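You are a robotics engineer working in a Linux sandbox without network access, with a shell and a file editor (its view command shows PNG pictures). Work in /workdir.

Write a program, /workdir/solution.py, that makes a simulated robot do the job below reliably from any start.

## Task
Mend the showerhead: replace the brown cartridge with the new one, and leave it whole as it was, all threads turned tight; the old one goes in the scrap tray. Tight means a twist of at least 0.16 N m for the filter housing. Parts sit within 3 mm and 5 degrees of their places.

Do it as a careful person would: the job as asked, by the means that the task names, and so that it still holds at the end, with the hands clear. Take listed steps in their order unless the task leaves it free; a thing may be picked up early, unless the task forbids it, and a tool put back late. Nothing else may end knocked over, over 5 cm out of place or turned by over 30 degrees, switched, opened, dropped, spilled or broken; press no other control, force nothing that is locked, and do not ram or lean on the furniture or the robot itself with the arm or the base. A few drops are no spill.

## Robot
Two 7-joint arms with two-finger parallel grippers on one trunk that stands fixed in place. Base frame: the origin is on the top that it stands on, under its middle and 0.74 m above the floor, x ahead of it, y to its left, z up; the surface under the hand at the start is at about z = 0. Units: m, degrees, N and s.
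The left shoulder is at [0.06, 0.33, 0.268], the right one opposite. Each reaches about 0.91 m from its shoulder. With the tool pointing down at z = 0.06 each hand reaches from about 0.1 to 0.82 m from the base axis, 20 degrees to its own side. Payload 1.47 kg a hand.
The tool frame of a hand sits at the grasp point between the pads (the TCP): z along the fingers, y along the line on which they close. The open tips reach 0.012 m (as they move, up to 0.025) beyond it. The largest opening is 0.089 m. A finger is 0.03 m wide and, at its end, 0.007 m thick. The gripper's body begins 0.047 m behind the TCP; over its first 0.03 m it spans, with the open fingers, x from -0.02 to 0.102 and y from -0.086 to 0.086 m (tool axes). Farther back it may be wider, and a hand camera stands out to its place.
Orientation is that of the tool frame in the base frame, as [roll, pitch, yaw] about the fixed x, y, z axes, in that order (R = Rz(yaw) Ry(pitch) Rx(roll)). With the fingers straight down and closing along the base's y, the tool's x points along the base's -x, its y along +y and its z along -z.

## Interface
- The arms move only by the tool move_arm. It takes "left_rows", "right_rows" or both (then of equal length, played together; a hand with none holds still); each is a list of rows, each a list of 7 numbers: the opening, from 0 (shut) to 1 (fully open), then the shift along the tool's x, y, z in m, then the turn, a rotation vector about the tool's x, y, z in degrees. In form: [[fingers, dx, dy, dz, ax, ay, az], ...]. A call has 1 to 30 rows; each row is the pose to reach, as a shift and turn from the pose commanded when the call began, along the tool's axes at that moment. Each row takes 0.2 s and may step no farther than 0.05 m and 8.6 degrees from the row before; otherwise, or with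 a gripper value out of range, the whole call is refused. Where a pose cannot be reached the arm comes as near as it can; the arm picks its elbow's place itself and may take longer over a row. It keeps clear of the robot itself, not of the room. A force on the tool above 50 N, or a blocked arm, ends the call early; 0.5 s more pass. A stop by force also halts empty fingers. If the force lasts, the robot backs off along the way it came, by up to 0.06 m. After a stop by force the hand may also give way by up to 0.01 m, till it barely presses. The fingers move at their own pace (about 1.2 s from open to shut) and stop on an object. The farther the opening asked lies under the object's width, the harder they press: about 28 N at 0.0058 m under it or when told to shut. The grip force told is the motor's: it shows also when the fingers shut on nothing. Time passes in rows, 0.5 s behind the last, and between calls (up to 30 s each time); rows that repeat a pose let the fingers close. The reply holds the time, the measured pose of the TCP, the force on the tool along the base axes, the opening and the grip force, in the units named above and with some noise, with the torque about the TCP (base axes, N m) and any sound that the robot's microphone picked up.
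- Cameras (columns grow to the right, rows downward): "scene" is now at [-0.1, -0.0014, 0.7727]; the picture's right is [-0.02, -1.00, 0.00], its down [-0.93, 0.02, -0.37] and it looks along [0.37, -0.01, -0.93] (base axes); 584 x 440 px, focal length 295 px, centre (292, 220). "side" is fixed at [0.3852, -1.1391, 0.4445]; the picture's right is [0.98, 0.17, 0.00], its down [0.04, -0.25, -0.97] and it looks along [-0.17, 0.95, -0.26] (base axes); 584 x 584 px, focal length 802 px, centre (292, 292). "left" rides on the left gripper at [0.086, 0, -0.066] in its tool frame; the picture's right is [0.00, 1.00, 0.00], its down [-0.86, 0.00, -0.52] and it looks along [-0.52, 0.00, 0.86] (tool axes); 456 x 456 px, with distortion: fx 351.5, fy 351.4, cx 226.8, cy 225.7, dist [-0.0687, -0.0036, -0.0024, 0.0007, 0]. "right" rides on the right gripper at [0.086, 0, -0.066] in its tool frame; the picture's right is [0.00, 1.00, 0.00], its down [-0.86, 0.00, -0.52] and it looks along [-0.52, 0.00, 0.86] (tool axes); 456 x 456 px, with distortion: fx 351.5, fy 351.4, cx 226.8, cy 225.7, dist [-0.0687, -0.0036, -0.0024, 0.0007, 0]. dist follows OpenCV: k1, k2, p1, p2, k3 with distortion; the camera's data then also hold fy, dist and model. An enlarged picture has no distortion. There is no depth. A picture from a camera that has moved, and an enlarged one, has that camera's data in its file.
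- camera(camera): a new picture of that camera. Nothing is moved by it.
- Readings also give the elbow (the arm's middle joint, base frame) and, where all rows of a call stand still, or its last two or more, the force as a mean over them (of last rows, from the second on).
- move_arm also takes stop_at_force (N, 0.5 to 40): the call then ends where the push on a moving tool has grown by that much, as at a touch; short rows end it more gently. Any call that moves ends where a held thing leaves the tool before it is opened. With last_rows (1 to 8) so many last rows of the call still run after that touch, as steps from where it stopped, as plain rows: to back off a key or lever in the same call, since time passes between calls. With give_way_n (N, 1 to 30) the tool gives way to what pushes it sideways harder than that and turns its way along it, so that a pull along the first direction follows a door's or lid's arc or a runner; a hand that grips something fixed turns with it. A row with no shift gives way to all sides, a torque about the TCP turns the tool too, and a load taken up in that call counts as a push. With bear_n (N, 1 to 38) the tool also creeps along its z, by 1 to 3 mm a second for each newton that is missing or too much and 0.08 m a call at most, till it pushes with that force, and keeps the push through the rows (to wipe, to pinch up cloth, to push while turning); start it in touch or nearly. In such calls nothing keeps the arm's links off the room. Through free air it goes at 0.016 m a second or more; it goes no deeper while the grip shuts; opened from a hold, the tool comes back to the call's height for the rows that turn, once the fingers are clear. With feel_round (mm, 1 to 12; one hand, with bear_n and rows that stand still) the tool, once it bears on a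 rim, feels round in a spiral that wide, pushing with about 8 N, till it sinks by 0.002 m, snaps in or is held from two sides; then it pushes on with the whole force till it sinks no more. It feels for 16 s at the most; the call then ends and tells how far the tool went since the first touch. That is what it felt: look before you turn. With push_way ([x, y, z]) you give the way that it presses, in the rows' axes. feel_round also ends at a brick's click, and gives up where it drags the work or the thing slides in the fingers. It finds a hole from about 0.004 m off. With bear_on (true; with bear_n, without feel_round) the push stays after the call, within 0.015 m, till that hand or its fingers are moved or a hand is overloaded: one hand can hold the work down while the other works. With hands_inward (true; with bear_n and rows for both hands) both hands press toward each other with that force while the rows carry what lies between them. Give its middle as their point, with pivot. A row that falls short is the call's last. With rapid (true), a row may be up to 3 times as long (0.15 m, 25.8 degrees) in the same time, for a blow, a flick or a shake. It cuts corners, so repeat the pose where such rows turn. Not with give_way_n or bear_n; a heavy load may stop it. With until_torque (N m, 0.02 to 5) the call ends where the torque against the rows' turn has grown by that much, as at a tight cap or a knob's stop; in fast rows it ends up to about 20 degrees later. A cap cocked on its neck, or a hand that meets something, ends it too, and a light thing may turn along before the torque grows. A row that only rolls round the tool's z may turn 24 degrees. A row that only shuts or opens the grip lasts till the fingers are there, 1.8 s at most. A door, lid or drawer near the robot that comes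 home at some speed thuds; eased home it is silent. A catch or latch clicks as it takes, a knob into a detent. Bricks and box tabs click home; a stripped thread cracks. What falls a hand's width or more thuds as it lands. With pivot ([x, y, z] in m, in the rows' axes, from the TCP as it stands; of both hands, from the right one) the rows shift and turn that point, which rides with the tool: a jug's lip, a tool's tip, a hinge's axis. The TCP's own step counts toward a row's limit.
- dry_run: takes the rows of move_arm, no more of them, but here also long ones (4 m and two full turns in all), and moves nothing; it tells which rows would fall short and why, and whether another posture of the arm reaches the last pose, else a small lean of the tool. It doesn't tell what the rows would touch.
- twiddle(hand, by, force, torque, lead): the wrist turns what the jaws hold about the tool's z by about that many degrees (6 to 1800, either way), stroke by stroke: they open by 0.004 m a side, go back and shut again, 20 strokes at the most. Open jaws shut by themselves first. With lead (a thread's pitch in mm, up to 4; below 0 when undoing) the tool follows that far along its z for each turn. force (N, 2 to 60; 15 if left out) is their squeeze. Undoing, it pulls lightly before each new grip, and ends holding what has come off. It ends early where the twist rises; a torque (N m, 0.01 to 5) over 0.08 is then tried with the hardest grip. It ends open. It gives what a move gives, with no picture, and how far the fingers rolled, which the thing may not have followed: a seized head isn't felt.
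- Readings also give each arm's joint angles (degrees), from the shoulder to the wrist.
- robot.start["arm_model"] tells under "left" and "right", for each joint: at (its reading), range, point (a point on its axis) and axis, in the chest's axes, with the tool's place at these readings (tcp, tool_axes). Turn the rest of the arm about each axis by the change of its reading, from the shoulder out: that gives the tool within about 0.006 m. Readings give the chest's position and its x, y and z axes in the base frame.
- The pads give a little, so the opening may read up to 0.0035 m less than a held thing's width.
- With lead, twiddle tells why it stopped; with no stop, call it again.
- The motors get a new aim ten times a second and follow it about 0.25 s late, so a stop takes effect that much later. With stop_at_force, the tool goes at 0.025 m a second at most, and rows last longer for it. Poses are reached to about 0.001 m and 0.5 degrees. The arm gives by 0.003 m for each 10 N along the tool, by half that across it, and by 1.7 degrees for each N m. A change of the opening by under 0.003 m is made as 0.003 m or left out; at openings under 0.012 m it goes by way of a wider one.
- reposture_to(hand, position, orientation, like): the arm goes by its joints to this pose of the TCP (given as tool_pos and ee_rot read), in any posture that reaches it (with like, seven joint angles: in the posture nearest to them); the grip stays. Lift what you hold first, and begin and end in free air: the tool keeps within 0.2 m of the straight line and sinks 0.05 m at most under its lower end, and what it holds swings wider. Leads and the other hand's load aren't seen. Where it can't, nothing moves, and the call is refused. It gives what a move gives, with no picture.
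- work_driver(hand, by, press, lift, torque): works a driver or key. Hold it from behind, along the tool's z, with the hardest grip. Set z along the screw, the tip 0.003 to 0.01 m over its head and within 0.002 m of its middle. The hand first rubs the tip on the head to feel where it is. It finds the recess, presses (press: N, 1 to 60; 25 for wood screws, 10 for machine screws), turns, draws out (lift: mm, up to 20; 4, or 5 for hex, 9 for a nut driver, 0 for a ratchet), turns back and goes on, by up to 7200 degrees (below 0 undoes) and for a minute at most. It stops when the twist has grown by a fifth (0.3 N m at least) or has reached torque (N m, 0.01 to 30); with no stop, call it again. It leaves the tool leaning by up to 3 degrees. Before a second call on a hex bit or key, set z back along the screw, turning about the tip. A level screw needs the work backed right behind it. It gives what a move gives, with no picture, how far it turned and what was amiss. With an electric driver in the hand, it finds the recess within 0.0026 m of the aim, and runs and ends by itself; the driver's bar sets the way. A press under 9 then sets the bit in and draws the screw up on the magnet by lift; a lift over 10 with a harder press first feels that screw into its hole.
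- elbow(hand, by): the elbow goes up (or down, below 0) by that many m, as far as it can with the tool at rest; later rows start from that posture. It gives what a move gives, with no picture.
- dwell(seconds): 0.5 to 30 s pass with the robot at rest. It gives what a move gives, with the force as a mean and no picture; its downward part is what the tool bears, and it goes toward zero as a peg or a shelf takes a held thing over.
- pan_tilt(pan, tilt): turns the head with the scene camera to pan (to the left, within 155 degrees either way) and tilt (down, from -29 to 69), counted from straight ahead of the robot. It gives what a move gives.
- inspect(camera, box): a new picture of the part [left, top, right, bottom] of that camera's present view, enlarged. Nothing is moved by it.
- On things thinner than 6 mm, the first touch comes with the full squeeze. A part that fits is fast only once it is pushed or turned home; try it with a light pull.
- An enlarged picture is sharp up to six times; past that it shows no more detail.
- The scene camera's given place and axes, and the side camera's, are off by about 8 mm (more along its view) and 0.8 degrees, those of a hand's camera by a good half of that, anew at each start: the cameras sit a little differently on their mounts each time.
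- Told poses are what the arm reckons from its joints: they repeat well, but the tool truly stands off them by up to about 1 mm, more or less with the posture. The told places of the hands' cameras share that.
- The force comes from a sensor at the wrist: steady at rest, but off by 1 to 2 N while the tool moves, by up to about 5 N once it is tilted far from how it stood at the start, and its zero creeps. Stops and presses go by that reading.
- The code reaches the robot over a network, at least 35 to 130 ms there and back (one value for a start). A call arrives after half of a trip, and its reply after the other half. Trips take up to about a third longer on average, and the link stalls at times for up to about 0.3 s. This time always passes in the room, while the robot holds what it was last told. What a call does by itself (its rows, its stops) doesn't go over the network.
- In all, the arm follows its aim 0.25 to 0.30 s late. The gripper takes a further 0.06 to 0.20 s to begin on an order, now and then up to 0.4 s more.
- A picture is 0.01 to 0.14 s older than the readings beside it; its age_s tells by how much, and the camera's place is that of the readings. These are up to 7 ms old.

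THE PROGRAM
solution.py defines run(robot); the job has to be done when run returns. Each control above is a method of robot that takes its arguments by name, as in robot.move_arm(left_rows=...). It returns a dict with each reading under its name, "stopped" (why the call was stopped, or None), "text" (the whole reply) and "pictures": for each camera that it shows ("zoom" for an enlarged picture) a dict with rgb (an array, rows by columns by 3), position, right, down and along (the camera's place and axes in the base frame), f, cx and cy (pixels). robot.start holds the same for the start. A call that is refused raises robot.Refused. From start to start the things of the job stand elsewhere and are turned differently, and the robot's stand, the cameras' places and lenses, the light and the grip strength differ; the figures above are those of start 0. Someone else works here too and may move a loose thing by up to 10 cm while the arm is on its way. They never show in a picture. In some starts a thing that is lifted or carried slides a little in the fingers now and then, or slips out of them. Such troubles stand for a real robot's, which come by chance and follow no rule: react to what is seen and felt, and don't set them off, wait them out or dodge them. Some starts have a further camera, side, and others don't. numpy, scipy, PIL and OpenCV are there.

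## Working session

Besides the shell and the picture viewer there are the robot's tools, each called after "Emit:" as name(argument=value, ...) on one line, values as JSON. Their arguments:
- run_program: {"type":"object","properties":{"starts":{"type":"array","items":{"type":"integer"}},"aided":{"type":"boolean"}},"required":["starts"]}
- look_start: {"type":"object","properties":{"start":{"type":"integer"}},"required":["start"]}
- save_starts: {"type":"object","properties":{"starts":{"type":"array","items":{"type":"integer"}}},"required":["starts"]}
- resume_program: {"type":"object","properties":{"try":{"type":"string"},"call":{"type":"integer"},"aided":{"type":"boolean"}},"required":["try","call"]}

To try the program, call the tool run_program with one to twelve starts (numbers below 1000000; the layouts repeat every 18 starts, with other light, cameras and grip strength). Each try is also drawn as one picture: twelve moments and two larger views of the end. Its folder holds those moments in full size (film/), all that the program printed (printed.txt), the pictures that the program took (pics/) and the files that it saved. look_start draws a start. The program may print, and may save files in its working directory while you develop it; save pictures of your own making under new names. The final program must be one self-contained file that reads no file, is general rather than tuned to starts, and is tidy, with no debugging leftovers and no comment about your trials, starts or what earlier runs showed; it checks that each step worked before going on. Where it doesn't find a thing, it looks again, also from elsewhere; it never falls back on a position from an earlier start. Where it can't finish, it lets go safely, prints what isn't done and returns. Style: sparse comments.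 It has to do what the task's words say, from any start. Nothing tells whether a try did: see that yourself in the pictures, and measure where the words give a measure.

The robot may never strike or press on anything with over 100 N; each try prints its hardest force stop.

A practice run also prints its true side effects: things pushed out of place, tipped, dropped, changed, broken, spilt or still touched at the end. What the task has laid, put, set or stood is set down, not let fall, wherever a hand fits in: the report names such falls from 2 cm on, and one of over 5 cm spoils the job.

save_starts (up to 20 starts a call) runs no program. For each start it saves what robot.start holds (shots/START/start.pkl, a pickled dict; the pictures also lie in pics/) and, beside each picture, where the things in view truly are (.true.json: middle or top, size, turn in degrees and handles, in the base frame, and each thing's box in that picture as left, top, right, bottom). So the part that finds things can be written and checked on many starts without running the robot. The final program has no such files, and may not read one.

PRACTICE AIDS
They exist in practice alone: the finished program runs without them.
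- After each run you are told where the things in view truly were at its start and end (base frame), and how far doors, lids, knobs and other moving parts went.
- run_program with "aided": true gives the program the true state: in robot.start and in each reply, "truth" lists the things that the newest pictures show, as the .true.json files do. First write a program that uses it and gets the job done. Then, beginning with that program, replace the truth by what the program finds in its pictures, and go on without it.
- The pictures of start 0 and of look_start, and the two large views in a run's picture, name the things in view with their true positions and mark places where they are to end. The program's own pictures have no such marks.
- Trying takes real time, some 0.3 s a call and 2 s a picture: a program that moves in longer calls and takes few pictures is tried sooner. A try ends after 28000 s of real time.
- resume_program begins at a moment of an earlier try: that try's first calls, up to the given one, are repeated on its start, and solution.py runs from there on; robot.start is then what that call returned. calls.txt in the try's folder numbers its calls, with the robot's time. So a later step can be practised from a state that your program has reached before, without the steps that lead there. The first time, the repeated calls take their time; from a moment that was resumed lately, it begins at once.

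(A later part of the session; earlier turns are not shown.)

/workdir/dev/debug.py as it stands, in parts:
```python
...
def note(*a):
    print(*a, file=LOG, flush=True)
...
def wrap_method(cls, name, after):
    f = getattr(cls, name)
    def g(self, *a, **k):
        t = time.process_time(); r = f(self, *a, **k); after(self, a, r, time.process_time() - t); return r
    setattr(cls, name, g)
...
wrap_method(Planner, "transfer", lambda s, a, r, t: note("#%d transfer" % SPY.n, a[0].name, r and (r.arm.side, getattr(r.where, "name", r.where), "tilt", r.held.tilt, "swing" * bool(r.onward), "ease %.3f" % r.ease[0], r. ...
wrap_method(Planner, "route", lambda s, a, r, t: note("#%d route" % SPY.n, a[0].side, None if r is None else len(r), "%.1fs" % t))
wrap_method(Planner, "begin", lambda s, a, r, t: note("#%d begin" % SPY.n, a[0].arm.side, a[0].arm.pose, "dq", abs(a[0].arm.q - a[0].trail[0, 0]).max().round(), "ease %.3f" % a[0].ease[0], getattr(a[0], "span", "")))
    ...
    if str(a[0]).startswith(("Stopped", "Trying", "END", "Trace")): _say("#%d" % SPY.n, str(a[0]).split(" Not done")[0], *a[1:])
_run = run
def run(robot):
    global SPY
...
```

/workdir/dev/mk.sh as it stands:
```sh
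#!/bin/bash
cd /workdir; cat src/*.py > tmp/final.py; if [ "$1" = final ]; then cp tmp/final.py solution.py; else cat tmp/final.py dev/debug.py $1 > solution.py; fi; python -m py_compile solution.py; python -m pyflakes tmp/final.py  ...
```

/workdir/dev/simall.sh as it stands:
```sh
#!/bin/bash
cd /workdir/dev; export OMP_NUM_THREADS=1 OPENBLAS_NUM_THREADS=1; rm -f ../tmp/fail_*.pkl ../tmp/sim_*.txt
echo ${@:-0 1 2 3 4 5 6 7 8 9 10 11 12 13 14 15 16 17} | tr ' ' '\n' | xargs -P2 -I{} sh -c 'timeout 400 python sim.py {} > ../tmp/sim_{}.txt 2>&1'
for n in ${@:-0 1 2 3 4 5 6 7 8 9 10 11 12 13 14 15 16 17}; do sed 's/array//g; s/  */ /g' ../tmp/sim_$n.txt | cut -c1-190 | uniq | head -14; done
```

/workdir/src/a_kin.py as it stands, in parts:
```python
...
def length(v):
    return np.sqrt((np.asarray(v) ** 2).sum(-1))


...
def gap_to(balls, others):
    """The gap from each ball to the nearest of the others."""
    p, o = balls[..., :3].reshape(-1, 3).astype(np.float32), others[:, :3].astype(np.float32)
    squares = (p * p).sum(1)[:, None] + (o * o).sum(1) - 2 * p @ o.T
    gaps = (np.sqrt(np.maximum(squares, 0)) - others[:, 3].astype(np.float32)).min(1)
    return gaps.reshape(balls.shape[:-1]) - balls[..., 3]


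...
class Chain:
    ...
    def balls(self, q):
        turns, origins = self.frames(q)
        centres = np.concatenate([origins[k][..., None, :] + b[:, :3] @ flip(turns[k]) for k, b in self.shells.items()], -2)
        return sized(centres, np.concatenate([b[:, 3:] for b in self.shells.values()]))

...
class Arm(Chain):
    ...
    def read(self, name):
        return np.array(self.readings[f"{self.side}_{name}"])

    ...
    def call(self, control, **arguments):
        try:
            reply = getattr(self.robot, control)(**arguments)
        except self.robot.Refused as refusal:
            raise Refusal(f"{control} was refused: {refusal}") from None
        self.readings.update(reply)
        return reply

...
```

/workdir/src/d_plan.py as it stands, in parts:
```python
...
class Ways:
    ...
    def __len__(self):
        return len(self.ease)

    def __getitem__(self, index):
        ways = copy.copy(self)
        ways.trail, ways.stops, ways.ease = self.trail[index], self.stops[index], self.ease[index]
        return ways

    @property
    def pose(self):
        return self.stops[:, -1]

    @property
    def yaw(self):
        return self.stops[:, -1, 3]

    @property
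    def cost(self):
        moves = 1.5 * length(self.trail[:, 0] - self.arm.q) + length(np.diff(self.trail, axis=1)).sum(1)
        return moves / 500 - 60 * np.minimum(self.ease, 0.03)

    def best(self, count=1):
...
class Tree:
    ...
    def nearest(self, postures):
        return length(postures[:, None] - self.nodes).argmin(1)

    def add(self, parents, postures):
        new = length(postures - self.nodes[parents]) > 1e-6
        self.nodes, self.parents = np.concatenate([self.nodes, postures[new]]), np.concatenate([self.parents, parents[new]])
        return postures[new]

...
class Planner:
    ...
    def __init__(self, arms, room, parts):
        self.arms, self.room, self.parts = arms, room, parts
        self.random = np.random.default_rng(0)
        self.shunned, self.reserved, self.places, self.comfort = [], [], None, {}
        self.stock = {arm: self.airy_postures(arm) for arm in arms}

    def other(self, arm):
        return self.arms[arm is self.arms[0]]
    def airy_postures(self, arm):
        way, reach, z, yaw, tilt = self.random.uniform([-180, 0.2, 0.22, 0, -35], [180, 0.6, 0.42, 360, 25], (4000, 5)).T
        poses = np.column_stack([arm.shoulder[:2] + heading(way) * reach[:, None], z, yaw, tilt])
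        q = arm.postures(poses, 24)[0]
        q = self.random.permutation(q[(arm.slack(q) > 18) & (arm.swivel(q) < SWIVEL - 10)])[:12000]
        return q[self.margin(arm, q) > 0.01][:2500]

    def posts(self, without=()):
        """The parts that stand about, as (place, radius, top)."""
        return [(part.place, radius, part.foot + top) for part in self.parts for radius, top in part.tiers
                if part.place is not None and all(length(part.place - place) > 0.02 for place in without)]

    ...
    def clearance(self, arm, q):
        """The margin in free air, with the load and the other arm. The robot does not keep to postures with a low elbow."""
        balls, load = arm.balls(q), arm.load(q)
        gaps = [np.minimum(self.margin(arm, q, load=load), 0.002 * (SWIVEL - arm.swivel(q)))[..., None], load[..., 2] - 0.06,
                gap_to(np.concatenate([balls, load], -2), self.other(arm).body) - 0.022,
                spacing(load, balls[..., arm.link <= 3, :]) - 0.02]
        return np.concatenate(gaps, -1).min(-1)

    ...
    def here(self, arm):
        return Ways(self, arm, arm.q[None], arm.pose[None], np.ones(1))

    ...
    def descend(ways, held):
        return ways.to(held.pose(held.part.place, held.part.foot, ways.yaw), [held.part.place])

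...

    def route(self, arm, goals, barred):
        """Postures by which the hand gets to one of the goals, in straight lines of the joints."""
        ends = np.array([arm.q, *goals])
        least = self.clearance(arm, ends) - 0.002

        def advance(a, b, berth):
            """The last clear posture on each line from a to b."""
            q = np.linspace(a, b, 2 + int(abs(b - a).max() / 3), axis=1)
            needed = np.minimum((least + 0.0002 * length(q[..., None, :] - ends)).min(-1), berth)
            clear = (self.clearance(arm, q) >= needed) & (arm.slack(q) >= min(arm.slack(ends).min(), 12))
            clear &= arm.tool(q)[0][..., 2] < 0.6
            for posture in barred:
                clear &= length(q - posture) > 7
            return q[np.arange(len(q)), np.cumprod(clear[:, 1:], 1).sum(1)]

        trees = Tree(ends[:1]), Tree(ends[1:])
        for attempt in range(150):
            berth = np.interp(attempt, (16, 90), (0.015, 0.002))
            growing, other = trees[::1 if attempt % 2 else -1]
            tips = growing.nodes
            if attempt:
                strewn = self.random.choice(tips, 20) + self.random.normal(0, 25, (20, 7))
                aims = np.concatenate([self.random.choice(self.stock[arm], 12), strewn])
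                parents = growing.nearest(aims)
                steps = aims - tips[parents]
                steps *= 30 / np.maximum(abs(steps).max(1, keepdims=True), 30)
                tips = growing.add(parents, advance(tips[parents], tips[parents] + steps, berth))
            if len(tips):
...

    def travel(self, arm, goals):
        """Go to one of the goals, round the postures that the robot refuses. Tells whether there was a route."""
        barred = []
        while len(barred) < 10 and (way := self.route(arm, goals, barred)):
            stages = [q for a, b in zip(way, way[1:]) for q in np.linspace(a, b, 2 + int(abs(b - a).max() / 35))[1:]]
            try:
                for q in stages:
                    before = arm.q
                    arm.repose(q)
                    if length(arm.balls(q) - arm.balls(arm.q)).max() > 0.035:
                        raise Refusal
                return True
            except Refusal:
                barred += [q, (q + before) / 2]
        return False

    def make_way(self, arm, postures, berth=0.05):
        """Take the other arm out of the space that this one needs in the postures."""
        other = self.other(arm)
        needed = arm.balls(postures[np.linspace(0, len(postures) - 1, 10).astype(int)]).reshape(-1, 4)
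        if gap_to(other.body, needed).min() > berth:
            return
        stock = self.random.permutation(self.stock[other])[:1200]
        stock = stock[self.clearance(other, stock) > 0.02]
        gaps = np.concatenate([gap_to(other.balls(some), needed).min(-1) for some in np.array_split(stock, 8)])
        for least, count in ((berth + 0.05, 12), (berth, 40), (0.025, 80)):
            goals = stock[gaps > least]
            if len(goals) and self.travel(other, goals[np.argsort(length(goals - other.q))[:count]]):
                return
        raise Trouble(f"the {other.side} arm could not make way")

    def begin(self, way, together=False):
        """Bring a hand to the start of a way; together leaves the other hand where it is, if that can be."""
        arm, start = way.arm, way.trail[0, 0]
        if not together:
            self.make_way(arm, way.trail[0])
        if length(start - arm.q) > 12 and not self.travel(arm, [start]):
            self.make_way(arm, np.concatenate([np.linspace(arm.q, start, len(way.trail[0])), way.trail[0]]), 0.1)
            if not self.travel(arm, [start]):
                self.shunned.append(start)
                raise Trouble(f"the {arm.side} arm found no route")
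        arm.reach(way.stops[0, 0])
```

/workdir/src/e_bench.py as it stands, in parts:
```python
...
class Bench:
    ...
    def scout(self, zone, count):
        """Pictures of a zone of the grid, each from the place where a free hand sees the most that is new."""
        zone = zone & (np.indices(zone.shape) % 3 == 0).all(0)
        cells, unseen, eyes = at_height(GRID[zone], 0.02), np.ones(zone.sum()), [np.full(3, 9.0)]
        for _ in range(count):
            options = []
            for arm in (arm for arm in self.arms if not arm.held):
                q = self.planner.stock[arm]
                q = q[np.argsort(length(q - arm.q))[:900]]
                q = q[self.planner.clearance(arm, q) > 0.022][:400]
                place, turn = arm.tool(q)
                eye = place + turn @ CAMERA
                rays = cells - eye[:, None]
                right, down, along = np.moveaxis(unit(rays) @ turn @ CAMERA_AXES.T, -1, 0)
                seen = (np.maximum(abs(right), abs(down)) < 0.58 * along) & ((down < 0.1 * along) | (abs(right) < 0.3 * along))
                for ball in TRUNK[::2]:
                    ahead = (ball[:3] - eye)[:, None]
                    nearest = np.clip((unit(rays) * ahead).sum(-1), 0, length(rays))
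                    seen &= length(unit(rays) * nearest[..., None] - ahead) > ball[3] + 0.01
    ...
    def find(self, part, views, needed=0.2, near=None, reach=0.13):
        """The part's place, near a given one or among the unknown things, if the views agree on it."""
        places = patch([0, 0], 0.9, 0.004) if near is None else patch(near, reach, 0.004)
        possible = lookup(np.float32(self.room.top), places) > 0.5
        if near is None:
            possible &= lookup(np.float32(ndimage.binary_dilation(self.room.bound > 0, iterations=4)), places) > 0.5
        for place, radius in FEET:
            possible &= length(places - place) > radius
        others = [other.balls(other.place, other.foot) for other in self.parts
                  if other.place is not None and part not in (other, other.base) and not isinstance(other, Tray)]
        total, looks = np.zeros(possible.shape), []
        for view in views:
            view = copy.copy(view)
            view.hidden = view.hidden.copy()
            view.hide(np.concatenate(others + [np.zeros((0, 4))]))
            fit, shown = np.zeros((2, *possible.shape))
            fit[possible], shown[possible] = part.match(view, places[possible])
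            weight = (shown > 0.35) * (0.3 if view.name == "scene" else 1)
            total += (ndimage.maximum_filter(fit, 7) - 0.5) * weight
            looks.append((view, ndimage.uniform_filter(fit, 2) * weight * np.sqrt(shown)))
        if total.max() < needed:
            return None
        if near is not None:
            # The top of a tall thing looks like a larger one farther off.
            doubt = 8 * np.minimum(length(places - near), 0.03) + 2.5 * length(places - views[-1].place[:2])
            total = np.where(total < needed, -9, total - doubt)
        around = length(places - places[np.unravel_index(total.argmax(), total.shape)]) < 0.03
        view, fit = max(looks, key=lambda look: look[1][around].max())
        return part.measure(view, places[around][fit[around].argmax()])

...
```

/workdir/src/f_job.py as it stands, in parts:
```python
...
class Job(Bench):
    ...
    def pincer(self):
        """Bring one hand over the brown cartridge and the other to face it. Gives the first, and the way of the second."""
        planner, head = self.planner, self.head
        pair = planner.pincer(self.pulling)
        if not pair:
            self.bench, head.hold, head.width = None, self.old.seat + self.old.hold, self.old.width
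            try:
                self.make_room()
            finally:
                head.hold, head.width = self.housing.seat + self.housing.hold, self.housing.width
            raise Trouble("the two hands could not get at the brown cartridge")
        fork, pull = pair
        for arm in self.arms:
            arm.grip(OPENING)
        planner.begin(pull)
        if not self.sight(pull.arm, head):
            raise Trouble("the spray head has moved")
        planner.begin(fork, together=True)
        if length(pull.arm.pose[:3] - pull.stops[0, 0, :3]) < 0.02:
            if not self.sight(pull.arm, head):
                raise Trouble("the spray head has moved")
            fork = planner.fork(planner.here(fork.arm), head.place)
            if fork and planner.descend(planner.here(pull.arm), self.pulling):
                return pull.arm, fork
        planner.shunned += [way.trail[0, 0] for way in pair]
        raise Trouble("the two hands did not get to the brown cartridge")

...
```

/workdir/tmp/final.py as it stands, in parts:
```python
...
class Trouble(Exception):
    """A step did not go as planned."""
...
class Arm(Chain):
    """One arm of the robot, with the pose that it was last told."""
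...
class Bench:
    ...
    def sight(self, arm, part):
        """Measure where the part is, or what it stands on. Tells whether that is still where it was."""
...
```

```bash
cd /workdir; git status 2>/dev/null | head -2; mkdir -p bak; cp -r src bak/src_034; python - <<'E'
import re
p='/workdir/src/d_plan.py'; s=open(p).read()
s=s.replace('''        self.stock = {arm: self.airy_postures(arm) for arm in arms}
''','''        self.stock = {arm: self.airy_postures(arm) for arm in arms}
        self.passed = {arm: [] for arm in arms}
''')
s=s.replace('''    def posts(self, without=()):''','''    def perches(self, arm):
        """Postures for a hand to wait or look in, the nearest first; those behind the mast are hard to get back from."""
        q = self.stock[arm]
        q = q[abs(q[:, 0] + q[:, 2] + 70) < 165]
        q = q[np.argsort(length(q - arm.q))]
        return q[self.clearance(arm, q) > 0.02]

    def posts(self, without=()):''')
s=s.replace('''    def route(self, arm, goals, barred):''','''    def route(self, arm, goals, barred, attempts):''')
s=s.replace('''        for attempt in range(150):
            berth = np.interp(attempt, (16, 90), (0.015, 0.002))
            growing, other = trees[::1 if attempt % 2 else -1]
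''','''        for attempt in range(attempts):
            berth = np.interp(attempt, (16, 90), (0.015, 0.002))
            growing, other = trees[::1 if attempt % 2 else -1]
            for posture in self.passed[arm][::-1] if attempt in (30, 100) else ():
                parents = trees[0].nearest(posture[None])
                trees[0].add(parents, advance(trees[0].nodes[parents], posture[None], berth))
''')
s=s.replace('''    def travel(self, arm, goals):''','''    def travel(self, arm, goals, attempts=150):''')
s=s.replace('''self.route(arm, goals, barred)):''','''self.route(arm, goals, barred, attempts)):''')
s=s.replace('''                        raise Refusal
                return True''','''                        raise Refusal
                    self.passed[arm] += [before, q]
                return True''')
s=s.replace('''        stock = self.random.permutation(self.stock[other])[:1200]
        stock = stock[self.clearance(other, stock) > 0.02]
        gaps = np.concatenate([gap_to(other.balls(some), needed).min(-1) for some in np.array_split(stock, 8)])
        for least, count in ((berth + 0.05, 12), (berth, 40), (0.025, 80)):
            goals = stock[gaps > least]
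            if len(goals) and self.travel(other, goals[np.argsort(length(goals - other.q))[:count]]):
                return
''','''        perches, anywhere = self.perches(other), self.stock[other][self.clearance(other, self.stock[other]) > 0.01]
        for stock, least, count, attempts in ((perches, berth + 0.05, 12, 100), (perches, berth, 40, 150),
                                              (perches, 0.03, 80, 150), (anywhere, 0.025, 200, 700)):
            gaps = np.concatenate([gap_to(other.balls(some), needed).min(-1) for some in np.array_split(stock, 16)])
            if gaps.max(initial=0) > least and self.travel(other, stock[gaps > least][:count], attempts):
                return
''')
s=s.replace('''            if not self.travel(arm, [start]):
                self.shunned''','''            if not self.travel(arm, [start], 700):
                self.shunned''')
open(p,'w').write(s)
p='/workdir/src/e_bench.py'; s=open(p).read()
s=s.replace('''                q = self.planner.stock[arm]
                q = q[np.argsort(length(q - arm.q))[:900]]
                q = q[self.planner.clearance(arm, q) > 0.022][:400]
''','''                q = self.planner.perches(arm)[:400]
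''')
s=s.replace('''        if total.max() < needed:
            return None
''','''        if near is not None:
            total += 0.15 * (length(places - near) < 0.015)
        if total.max() < needed:
            return None
''')
open(p,'w').write(s)
p='/workdir/src/a_kin.py'; s=open(p).read()
s=s.replace('''    return gaps.reshape(balls.shape[:-1]) - balls[..., 3]''','''    return gaps.reshape(balls.shape[:-1]) - balls[..., 3]''')
open(p,'w').write(s)
E
grep -n "def routed" -A3 dev/sim.py | head; (dev/simall.sh 1 2 13 15 8 5 10 12 > tmp/simout.txt 2>&1); cat tmp/simout.txt
```

```text
38:def routed(s,a,r,t):
39-    if r is None or t>1.5: print('   route',a[0].side,None if r is None else len(r),'%.1fs'%t,a[0].q.round(),np.array(a[1])[:1].round(),len(a[1]))
40-    if r is None: pickle.dump((N,[x.q for x in s.arms],[(p.place,p.foot) for p in s.parts],a[0].side,a[1]),open('/workdir/tmp/fail_%d_%d.pkl'%(N,s.arms[0].robot.n),'wb'))
41-wrapm(Planner,'route',routed)
== layout 1
 bench [ 0.159 -0.202] [ 0.25 -0.11]
 done 88s
== layout 2
 bench [0.155 0.225] [ 0.16 -0.14]
 route right None 4.0s [ 97. 6. -73. 108. -5. 94. 156.] [[-103. 10. -121. 102. -5. 102. -36.]] 1
 done 58s
== layout 13
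 route left None 2.8s [ 28. 10. 13. 86. -2. 84. -138.] [[ -99. 13. -113. 99. 14. 91. -156.]] 5
 bench [ 0.195 -0.346] [0.25 0.13]
 route left None 2.6s [ -21. -24. 24. 114. -0. 79. -132.] [[ -75. 16. -122. 118. 18. 78. -156.]] 12
 route left None 2.9s [ 95. 5. -58. 103. 1. 78. 132.] [[-101. 11. -110. 105. -18. 75. 84.]] 3
 route left None 4.4s [ 95. 5. -58. 103. 1. 78. 132.] [[-101. 11. -110. 105. -18. 75. 84.]] 3
 route left None 3.8s [ 95. 5. -58. 103. 1. 78. 132.] [[-17. -28. 94. 131. -5. 79. -48.]] 1
Trying again: the two hands did not get to the brown cartridge.
 route left None 2.9s [-11. -27. 87. 129. -7. 83. -49.] [[-109. -10. -100. 102. -18. 77. -84.]] 9
 route left None 3.8s [-63. -15. 87. 99. 4. 89. -60.] [[-24. -13. 103. 130. -17. 82. -36.]] 1
Trying again: the two hands did not get to the brown cartridge.
 route left None 3.8s [ -92. -17. 76. 105. -153. -55. 156.] [[-18. 10. 107. 136. -36. 88. -24.]] 1
Trying again: the two hands did not get to the brown cartridge.
 route left None 2.9s [ 98. -6. -52. 102. -19. 86. 108.] [[ -94. 10. -124. 122. -12. 80. 132.]] 8
== layout 15
 bench [0.169 0.213] [ 0.34 -0.11]
 route right None 2.7s [-34. -30. 65. 127. 5. 70. -84.] [[ -81. -7. -121. 87. 2. 109. -156.]] 8
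 done 79s
== layout 8
 transfer new cartridge ('left', ([-0.02, -0.17]), 'tilt', 15, 'swing', 'ease 0.004') 17.2s
 bench None [0.112 0.174]
 transfer filter housing ('right', ([-0.05, 0.16]), 'tilt', 0, '', 'ease 0.008') 14.3s
 route left None 2.8s [-112. 25. 132. 151. 9. 83. 36.] [[ 71. -26. -61. 96. -39. 95. 84.]] 12
 transfer new cartridge ('left', ([0.25, 0.19]), 'tilt', 15, '', 'ease 0.004') 7.0s
 route right None 2.7s [ 65. 52. 12. 51. -1. 66. 144.] [[ -62. -18. -134. 84. -41. 92. 108.]] 12
 transfer new cartridge ('left', ([0.25, 0.19]), 'tilt', 15, '', 'ease 0.004') 4.2s
 done 76s
== layout 5
 bench None [0.049 0.172]
 transfer brown cartridge ('right', 'scrap tray', 'tilt', 15.0, 'swing', 'ease 0.004') 0.1s
 route left None 2.8s [-65. 51. 109. 150. -12. 85. 60.] [[ 98. -29. -88. 92. -43. 84. -108.]] 2
 done 54s
== layout 10
 bench [0.187 0.247] [0.16 0.1 ]
 route right None 2.8s [ -63. -39. 116. 92. -144. -72. -37.] [[ -85. 10. -139. 114. -153. -75. 84.]] 10
 route left None 4.7s [-117. 42. 111. 122. 116. -54. -132.] [[ 49. -43. -38. 139. 133. -58. -132.]] 40
 done 98s
== layout 12
 bench [0.123 0.178] [0.19 0.04]
 done 47s
```

```bash
cd /workdir; python - <<'E'
p='/workdir/src/f_job.py'; s=open(p).read()
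a=s.index("        planner.begin(pull)\n"); b=s.index("        planner.shunned += [way.trail[0, 0] for way in pair]")
s=s[:a]+'''        for way, other in ((fork, pull), (pull, fork)) * 2:
            planner.begin(way, together=other.begun)
            if other.begun:
                if not self.sight(pull.arm, head):
                    raise Trouble("the spray head has moved")
                fork = planner.fork(planner.here(fork.arm), head.place)
                if fork and planner.descend(planner.here(pull.arm), self.pulling):
                    return pull.arm, fork
                break
'''+s[b:]
s=s.replace('''        try:
            step()
''','''        try:
            step()
''')
open(p,'w').write(s)
p='/workdir/src/d_plan.py'; s=open(p).read()
s=s.replace('''    @property
    def cost(self):''','''    @property
    def begun(self):
        return length(self.arm.balls(self.arm.q) - self.arm.balls(self.trail[0, 0])).max() < 0.04

    @property
    def cost(self):''')
open(p,'w').write(s)
p='/workdir/dev/debug.py'; s=open(p).read()
s=s.replace('''wrap_method(Planner, "route", lambda s, a, r, t: note("#%d route" % SPY.n, a[0].side, None if r is None else len(r), "%.1fs" % t))''',
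'''wrap_method(Planner, "route", lambda s, a, r, t: note("#%d route" % SPY.n, a[0].side, *((None, [x.q.round() for x in s.arms], np.round(a[1][0]), len(a[1])) if r is None else (len(r),)), "%.1fs" % t))''')
open(p,'w').write(s)
E
dev/simall.sh 13 15 0 2; dev/mk.sh
```

```text
== layout 13
 route left None 2.9s [ 28. 10. 13. 86. -2. 84. -138.] [[ -99. 13. -113. 99. 14. 91. -156.]] 5
 bench [ 0.195 -0.346] [0.25 0.13]
 route left None 3.1s [ -21. -24. 24. 114. -0. 79. -132.] [[ -75. 16. -122. 118. 18. 78. -156.]] 12
 route left None 3.2s [-17. -27. 94. 131. -6. 79. -47.] [[-109. -10. -100. 102. -18. 77. -84.]] 9
 route left None 4.0s [-17. -27. 94. 131. -6. 79. -47.] [[-63. -15. 87. 99. 4. 89. -60.]] 40
 route left None 3.9s [-17. -27. 94. 131. -6. 79. -47.] [[-30. 12. 89. 90. -2. 84. -60.]] 80
 route left 4 15.2s [-17. -27. 94. 131. -6. 79. -47.] [[ 47. 28. 126. 118. -34. 95. -36.]] 200
 route left None 3.1s [-117. -6. 128. 101. -156. -57. 132.] [[-101. 11. -110. 105. -18. 75. 84.]] 8
 done 75s
== layout 15
 bench [0.169 0.213] [ 0.34 -0.11]
 route right None 2.8s [-19. -29. 20. 126. 5. 57. 12.] [[ -88. -13. -126. 105. -8. 81. 12.]] 6
 route right None 3.0s [-16. -28. 50. 125. 7. 76. -84.] [[ -81. -7. -121. 87. 2. 109. -156.]] 8
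 done 86s
== layout 0
 bench None [ 0.208 -0.071]
 route right None 2.6s [ 51. -28. -58. 112. -26. 97. -12.] [[-144. 32. 110. 89. -25. 104. 60.]] 7
 transfer new cartridge ('left', ([ 0.1 , -0.17]), 'tilt', 30, 'swing', 'ease 0.015') 14.2s
 done 50s
== layout 2
 bench [0.155 0.225] [ 0.16 -0.14]
 route right None 4.6s [ 97. 6. -73. 108. -5. 94. 156.] [[-103. 10. -121. 102. -5. 102. -36.]] 1
 route left 10 1.5s [ 16. 19. 76. 116. -36. 68. -60.] [[ 70. 26. -144. 147. -146. -62. -120.]] 1
 done 58s
1650 tmp/final.py
```

```bash
cd /workdir; python - <<'E'
p='/workdir/dev/debug.py'; s=open(p).read()
s=s.replace('''_run = run
''','''_check = Arm.check_load
def check_load(arm):
    if arm.held and not arm.holds:
        name = arm.held.part.name
        note("#%d SLIP" % SPY.n, arm.side, name, "hand", arm.pose, "gap", arm.read("finger_gap"), "t", SPY.rd["time_s"])
        if "truth" in SPY.start:
            for cam in (arm.side, "scene"):
                SPY.camera(camera=cam)
                note("     ", cam, [(t["name"], t.get("centre"), t.get("tilt"), t.get("turn")) for t in SPY.rd["truth"] if t["name"] in (name, "strainer")])
    _check(arm)
Arm.check_load = check_load
_run = run
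''')
open(p,'w').write(s)
E
dev/mk.sh
```

```text
1650 tmp/final.py
```

Emit:
run_program(starts=[44,27,28,29,30,31,32,33,34,35,36,40], aided=true)

```text
start 44: the program ran to its end; ended at 665 s after 346 calls; force stops 0; side effects: none; picture: runs/035_start44/film.png
truly, at the start (base frame, m): spray head middle [0.112, 0.174, 0.028], turned -114.0 degrees; new cartridge middle [0.105, -0.004, 0.027], turned 172.0 degrees; filter housing middle [0.112, 0.174, 0.088], turned -114.0 degrees; scrap tray top [0.267, 0.386, 0.004], turned -138.0 degrees; leaflet middle [0.34, -0.036, 0.133], turned -130.0 degrees; pen pot middle [0.491, 0.258, 0.05], turned -142.0 degrees; scrap tray middle [0.267, 0.386, 0.011], turned -138.0 degrees; pen pot middle [0.859, 0.315, 0.05], turned -144.0 degrees
truly, at the end (base frame, m): spray head middle [0.113, 0.176, 0.028], turned -102.0 degrees; new cartridge middle [0.105, -0.004, 0.027], turned 172.0 degrees; vitamin cartridge middle [0.31, 0.25, 0.012], turned -65.0 degrees; strainer middle [0.31, 0.249, 0.026], turned -69.0 degrees; filter housing middle [-0.05, 0.22, 0.044], turned -1.0 degrees; brown cartridge middle [0.16, 0.071, 0.027], turned 138.0 degrees; scrap tray top [0.267, 0.386, 0.004], turned -138.0 degrees; leaflet middle [0.34, -0.036, 0.133], turned -130.0 degrees; pen pot middle [0.491, 0.258, 0.05], turned -142.0 degrees; scrap tray middle [0.267, 0.386, 0.011], turned -138.0 degrees
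#313 Trying again: the right arm could not make way.
#315 Trying again: the right arm could not make way.
#317 Trying again: the right arm could not make way.
#319 Stopped: the right arm could not make way.

start 27: the program ran to its end; ended at 724 s after 506 calls; force stops 0; side effects: none; picture: runs/035_start27/film.png
truly, at the start (base frame, m): spray head middle [0.157, -0.002, 0.028], turned 125.0 degrees; new cartridge middle [0.073, 0.169, 0.027], turned 23.0 degrees; filter housing middle [0.157, -0.002, 0.088], turned 125.0 degrees; scrap tray top [0.034, -0.188, 0.004], turned 90.0 degrees
truly, at the end (base frame, m): spray head middle [0.157, -0.007, 0.028], turned 135.0 degrees; new cartridge middle [0.157, -0.007, 0.051], turned 58.0 degrees; filter housing middle [0.157, -0.007, 0.088], turned -73.0 degrees; brown cartridge middle [0.032, -0.191, 0.031], turned -21.0 degrees; scrap tray top [0.034, -0.188, 0.004], turned 90.0 degrees; scrap tray middle [0.034, -0.188, 0.011], turned 90.0 degrees; leaflet middle [-0.204, 0.083, 0.133], turned 86.0 degrees

start 28: the program ran to its end; ended at 1059 s after 790 calls; force stops 0; side effects: none; picture: runs/035_start28/film.png
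truly, at the start (base frame, m): spray head middle [0.187, 0.247, 0.028], turned -71.0 degrees; new cartridge middle [0.276, 0.002, 0.027], turned -178.0 degrees; filter housing middle [0.187, 0.247, 0.088], turned -71.0 degrees; scrap tray top [0.21, 0.478, 0.004], turned -102.0 degrees; leaflet middle [0.475, 0.18, 0.133], turned -82.0 degrees; pen pot middle [0.365, 0.53, 0.05], turned -97.0 degrees; scrap tray middle [0.21, 0.478, 0.011], turned -102.0 degrees
truly, at the end (base frame, m): spray head middle [0.188, 0.247, 0.028], turned -76.0 degrees; new cartridge middle [0.188, 0.246, 0.051], turned -149.0 degrees; vitamin cartridge middle [0.188, 0.246, 0.084], turned -117.0 degrees; strainer middle [0.187, 0.245, 0.098], turned -115.0 degrees; filter housing middle [0.188, 0.247, 0.088], turned 164.0 degrees; brown cartridge middle [0.21, 0.477, 0.031], turned -17.0 degrees; scrap tray top [0.21, 0.478, 0.004], turned -102.0 degrees; leaflet middle [0.475, 0.18, 0.133], turned -82.0 degrees; scrap tray middle [0.21, 0.478, 0.011], turned -102.0 degrees; pen pot middle [0.365, 0.53, 0.05], turned -97.0 degrees
#323 Trying again: the brown cartridge has moved.

start 29: the program ran to its end; ended at 1021 s after 610 calls; force stops 0; side effects: none; picture: runs/035_start29/film.png
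truly, at the start (base frame, m): spray head middle [0.161, -0.027, 0.028], turned -90.0 degrees; new cartridge middle [0.182, -0.245, 0.027], turned -173.0 degrees; filter housing middle [0.161, -0.027, 0.088], turned -90.0 degrees; scrap tray top [0.227, 0.148, 0.004], turned -90.0 degrees; pen pot middle [0.365, 0.13, 0.05], turned -97.0 degrees; leaflet middle [0.473, -0.22, 0.133], turned -108.0 degrees; scrap tray middle [0.227, 0.148, 0.011], turned -90.0 degrees
truly, at the end (base frame, m): spray head middle [0.161, -0.026, 0.028], turned -96.0 degrees; new cartridge middle [0.161, -0.027, 0.051], turned 176.0 degrees; filter housing middle [0.161, -0.026, 0.088], turned 35.0 degrees; brown cartridge middle [0.229, 0.148, 0.031], turned -62.0 degrees; scrap tray top [0.227, 0.148, 0.004], turned -90.0 degrees; scrap tray middle [0.227, 0.148, 0.011], turned -90.0 degrees; face tissues box middle [0.585, -0.73, 0.06], turned -81.0 degrees; pen pot middle [0.365, 0.13, 0.05], turned -97.0 degrees; leaflet middle [0.473, -0.22, 0.133], turned -108.0 degrees
#254 Trying again: the two hands did not get to the brown cartridge.
#308 Trying again: the left arm could not make way.
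#310 Trying again: the left arm could not make way.
#312 Trying again: the left arm could not make way.

start 30: the program ran to its end; ended at 886 s after 618 calls; force stops 0; side effects: none; picture: runs/035_start30/film.png
truly, at the start (base frame, m): spray head middle [0.123, 0.178, 0.028], turned -9.0 degrees; new cartridge middle [0.248, 0.201, 0.027], turned -72.0 degrees; filter housing middle [0.123, 0.178, 0.088], turned -9.0 degrees; scrap tray top [0.204, 0.461, 0.004], turned -130.0 degrees; leaflet middle [0.439, 0.206, 0.133], turned -97.0 degrees; pen pot middle [0.365, 0.53, 0.05], turned -97.0 degrees; scrap tray middle [0.204, 0.461, 0.011], turned -130.0 degrees
truly, at the end (base frame, m): spray head middle [0.125, 0.18, 0.028], turned -164.0 degrees; new cartridge middle [0.125, 0.18, 0.051], turned 144.0 degrees; vitamin cartridge middle [0.125, 0.18, 0.084], turned -176.0 degrees; strainer middle [0.125, 0.18, 0.098], turned -177.0 degrees; filter housing middle [0.125, 0.18, 0.088], turned -11.0 degrees; brown cartridge middle [0.204, 0.459, 0.031], turned -3.0 degrees; scrap tray top [0.204, 0.461, 0.004], turned -130.0 degrees; pen pot middle [0.365, 0.53, 0.05], turned -97.0 degrees; leaflet middle [0.439, 0.206, 0.133], turned -97.0 degrees; scrap tray middle [0.204, 0.461, 0.011], turned -130.0 degrees

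start 31: the program did not end by itself; ended at 71 s after 43 calls; force stops 0; side effects: none; picture: runs/035_start31/film.png
truly, at the start (base frame, m): spray head middle [0.195, -0.346, 0.028], turned -107.0 degrees; new cartridge middle [0.2, -0.459, 0.027], turned -6.0 degrees; filter housing middle [0.195, -0.346, 0.088], turned -107.0 degrees; scrap tray top [0.136, -0.121, 0.004], turned 12.0 degrees; pen pot middle [0.365, 0.03, 0.05], turned -97.0 degrees; leaflet middle [0.459, -0.3, 0.133], turned -107.0 degrees; pen pot middle [0.585, 0.33, 0.05], turned -99.0 degrees
truly, at the end (base frame, m): spray head middle [0.195, -0.346, 0.028], turned -107.0 degrees; new cartridge middle [0.2, -0.459, 0.027], turned -6.0 degrees; filter housing middle [0.195, -0.346, 0.088], turned -107.0 degrees; scrap tray top [0.136, -0.121, 0.004], turned 12.0 degrees; pen pot middle [0.365, 0.03, 0.05], turned -97.0 degrees; scrap tray middle [0.136, -0.121, 0.011], turned 12.0 degrees

start 32: the program ran to its end; ended at 821 s after 590 calls; force stops 0; side effects: none; picture: runs/035_start32/film.png
truly, at the start (base frame, m): spray head middle [0.207, 0.291, 0.028], turned -72.0 degrees; new cartridge middle [0.241, 0.042, 0.027], turned 40.0 degrees; filter housing middle [0.207, 0.291, 0.088], turned -72.0 degrees; leaflet middle [0.434, 0.245, 0.133], turned -89.0 degrees; pen pot middle [0.365, 0.53, 0.05], turned -97.0 degrees
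truly, at the end (base frame, m): spray head middle [0.21, 0.293, 0.028], turned -43.0 degrees; new cartridge middle [0.211, 0.293, 0.051], turned 58.0 degrees; filter housing middle [0.21, 0.293, 0.088], turned -169.0 degrees; brown cartridge middle [0.107, 0.542, 0.031], turned -145.0 degrees; scrap tray top [0.109, 0.541, 0.004], turned -84.0 degrees; leaflet middle [0.434, 0.245, 0.133], turned -89.0 degrees; pen pot middle [0.365, 0.53, 0.05], turned -97.0 degrees; pen pot middle [0.585, 0.83, 0.05], turned -99.0 degrees; scrap tray middle [0.109, 0.541, 0.011], turned -84.0 degrees

start 33: the program ran to its end; ended at 928 s after 658 calls; force stops 0; side effects: none; picture: runs/035_start33/film.png
truly, at the start (base frame, m): spray head middle [0.169, 0.213, 0.028], turned -11.0 degrees; new cartridge middle [0.177, -0.042, 0.027], turned 136.0 degrees; filter housing middle [0.169, 0.213, 0.088], turned -11.0 degrees; scrap tray top [0.103, 0.554, 0.004], turned -59.0 degrees; leaflet middle [0.398, 0.243, 0.133], turned -80.0 degrees; pen pot middle [0.365, 0.53, 0.05], turned -97.0 degrees
truly, at the end (base frame, m): spray head middle [0.168, 0.217, 0.028], turned -38.0 degrees; new cartridge middle [0.168, 0.217, 0.051], turned 77.0 degrees; vitamin cartridge middle [0.168, 0.217, 0.084], turned -59.0 degrees; strainer middle [0.168, 0.218, 0.098], turned -58.0 degrees; filter housing middle [0.168, 0.217, 0.088], turned 82.0 degrees; scrap tray top [0.103, 0.554, 0.004], turned -59.0 degrees; leaflet middle [0.398, 0.243, 0.133], turned -80.0 degrees; pen pot middle [0.365, 0.53, 0.05], turned -97.0 degrees; scrap tray middle [0.103, 0.554, 0.011], turned -59.0 degrees

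start 34: the program ran to its end; ended at 355 s after 240 calls; force stops 0; side effects: none; picture: runs/035_start34/film.png
truly, at the start (base frame, m): spray head middle [0.214, 0.213, 0.028], turned -123.0 degrees; new cartridge middle [0.158, -0.033, 0.027], turned -68.0 degrees; filter housing middle [0.214, 0.213, 0.088], turned -123.0 degrees; scrap tray top [0.181, 0.484, 0.004], turned -65.0 degrees; pen pot middle [0.365, 0.53, 0.05], turned -97.0 degrees; leaflet middle [0.461, 0.244, 0.133], turned -91.0 degrees; scrap tray middle [0.181, 0.484, 0.011], turned -65.0 degrees
truly, at the end (base frame, m): spray head middle [0.214, 0.213, 0.028], turned -92.0 degrees; new cartridge middle [0.158, -0.033, 0.027], turned -68.0 degrees; vitamin cartridge middle [0.214, 0.214, 0.084], turned -96.0 degrees; strainer middle [0.213, 0.214, 0.098], turned -96.0 degrees; filter housing middle [0.04, 0.159, 0.044], turned -37.0 degrees; brown cartridge middle [0.214, 0.213, 0.051], turned -92.0 degrees; scrap tray top [0.181, 0.484, 0.004], turned -65.0 degrees; leaflet middle [0.461, 0.244, 0.133], turned -91.0 degrees; scrap tray middle [0.181, 0.484, 0.011], turned -65.0 degrees; pen pot middle [0.585, 0.83, 0.05], turned -99.0 degrees; pen pot middle [0.365, 0.53, 0.05], turned -97.0 degrees
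#190 Trying again: the vitamin cartridge slipped out of the fingers.
#211 Trying again: the vitamin cartridge slipped out of the fingers.
#230 Trying again: no hand can get at the vitamin cartridge.
#234 Stopped: no hand can get at the vitamin cartridge.

start 35: the program ran to its end; ended at 725 s after 518 calls; force stops 0; side effects: none; picture: runs/035_start35/film.png
truly, at the start (base frame, m): spray head middle [0.079, 0.144, 0.028], turned -123.0 degrees; new cartridge middle [0.216, 0.087, 0.027], turned 152.0 degrees; filter housing middle [0.079, 0.144, 0.088], turned -123.0 degrees; leaflet middle [0.474, 0.186, 0.133], turned -89.0 degrees; pen pot middle [0.365, 0.53, 0.05], turned -97.0 degrees; scrap tray middle [0.219, 0.329, 0.011], turned -38.0 degrees; face tissues box middle [0.585, -0.33, 0.06], turned -81.0 degrees
truly, at the end (base frame, m): spray head middle [0.085, 0.144, 0.028], turned -112.0 degrees; new cartridge middle [0.085, 0.144, 0.051], turned 143.0 degrees; filter housing middle [0.085, 0.144, 0.088], turned 96.0 degrees; brown cartridge middle [0.223, 0.327, 0.031], turned 30.0 degrees; scrap tray top [0.219, 0.329, 0.004], turned -38.0 degrees; scrap tray middle [0.219, 0.329, 0.011], turned -38.0 degrees; pen pot middle [0.585, 0.83, 0.05], turned -99.0 degrees; pen pot middle [0.365, 0.53, 0.05], turned -97.0 degrees; leaflet middle [0.474, 0.186, 0.133], turned -89.0 degrees

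start 36: the program did not end by itself; ended at 47 s after 32 calls; force stops 0; side effects: none; picture: runs/035_start36/film.png
truly, at the start (base frame, m): spray head middle [0.208, -0.071, 0.028], turned -42.0 degrees; new cartridge middle [0.134, -0.234, 0.027], turned -86.0 degrees; filter housing middle [0.208, -0.071, 0.088], turned -42.0 degrees; scrap tray top [0.171, 0.155, 0.004], turned -120.0 degrees; leaflet middle [0.475, -0.182, 0.133], turned -101.0 degrees; pen pot middle [0.365, 0.13, 0.05], turned -97.0 degrees
truly, at the end (base frame, m): spray head middle [0.208, -0.071, 0.028], turned -42.0 degrees; new cartridge middle [0.134, -0.234, 0.027], turned -86.0 degrees; filter housing middle [0.208, -0.071, 0.088], turned -42.0 degrees; scrap tray top [0.171, 0.155, 0.004], turned -120.0 degrees

start 40: the program ran to its end; ended at 759 s after 576 calls; force stops 0; side effects: none; picture: runs/035_start40/film.png
truly, at the start (base frame, m): spray head middle [0.198, 0.268, 0.028], turned -129.0 degrees; new cartridge middle [0.098, 0.121, 0.027], turned -39.0 degrees; filter housing middle [0.198, 0.268, 0.088], turned -129.0 degrees; scrap tray top [0.095, 0.516, 0.004], turned -79.0 degrees; leaflet middle [0.438, 0.2, 0.133], turned -82.0 degrees; pen pot middle [0.365, 0.53, 0.05], turned -97.0 degrees
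truly, at the end (base frame, m): spray head middle [0.199, 0.268, 0.028], turned -152.0 degrees; new cartridge middle [0.199, 0.268, 0.051], turned -81.0 degrees; filter housing middle [0.199, 0.268, 0.088], turned 46.0 degrees; brown cartridge middle [0.096, 0.517, 0.031], turned -38.0 degrees; scrap tray top [0.095, 0.516, 0.004], turned -79.0 degrees; pen pot middle [0.365, 0.53, 0.05], turned -97.0 degrees; leaflet middle [0.438, 0.2, 0.133], turned -82.0 degrees; pen pot middle [0.585, 0.83, 0.05], turned -99.0 degrees; scrap tray middle [0.095, 0.516, 0.011], turned -79.0 degrees
```

```bash
cd /workdir; for r in 035_start31 035_start36; do ls -la runs/$r | head -12; cat runs/$r/printed.txt | tail -5; tail -3 runs/$r/calls.txt | cut -c1-150; tail -4 runs/$r/log.txt | cut -c1-200; done; free -m
```

```text
total 1368
drwxr-xr-x  4 agent agent    4096 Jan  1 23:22 .
drwxr-xr-x 93 agent agent    4096 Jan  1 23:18 ..
-rw-r--r--  1 agent agent     874 Jan  1  1970 calls.txt
drwxr-xr-x  2 agent agent    4096 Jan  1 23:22 film
-rw-r--r--  1 agent agent 1286878 Jan  1  1970 film.png
-rw-r--r--  1 agent agent     374 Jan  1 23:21 log.txt
drwxr-xr-x  2 agent agent    4096 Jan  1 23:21 pics
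-rw-r--r--  1 agent agent       0 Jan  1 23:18 printed.txt
-rw-r--r--  1 agent agent   84489 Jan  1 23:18 solution.py
41 69.2 s reposture_to
42 70.6 s reposture_to
43 70.7 s camera
#39 route left 2 0.0s
#43 locate spray head left [ 0.1934 -0.3422] err [-1.6  3.8] z 0.445 0
#43 locate scrap tray left [ 0.14  -0.124] err [ 4. -3.] z 0.445 None
#43 locate new cartridge left [ 0.1998 -0.4572] err [-0.2  1.8] z 0.445 0
total 1360
drwxr-xr-x  4 agent agent    4096 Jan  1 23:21 .
drwxr-xr-x 93 agent agent    4096 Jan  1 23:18 ..
-rw-r--r--  1 agent agent     621 Jan  1  1970 calls.txt
drwxr-xr-x  2 agent agent    4096 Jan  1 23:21 film
-rw-r--r--  1 agent agent 1278259 Jan  1  1970 film.png
-rw-r--r--  1 agent agent     229 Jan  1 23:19 log.txt
drwxr-xr-x  2 agent agent    4096 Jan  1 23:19 pics
-rw-r--r--  1 agent agent       0 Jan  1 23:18 printed.txt
-rw-r--r--  1 agent agent   84489 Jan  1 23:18 solution.py
30 45.6 s reposture_to
31 47.1 s reposture_to
32 47.2 s camera
#24 route left 2 0.0s
#26 route left 2 0.0s
#29 route right 2 0.0s
#32 locate spray head right [ 0.207  -0.0718] err [-1.  -0.8] z 0.487 0
               total        used        free      shared  buff/cache   available
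Mem:            3984         275        3797          13          70        3709
Swap:              0           0           0
```

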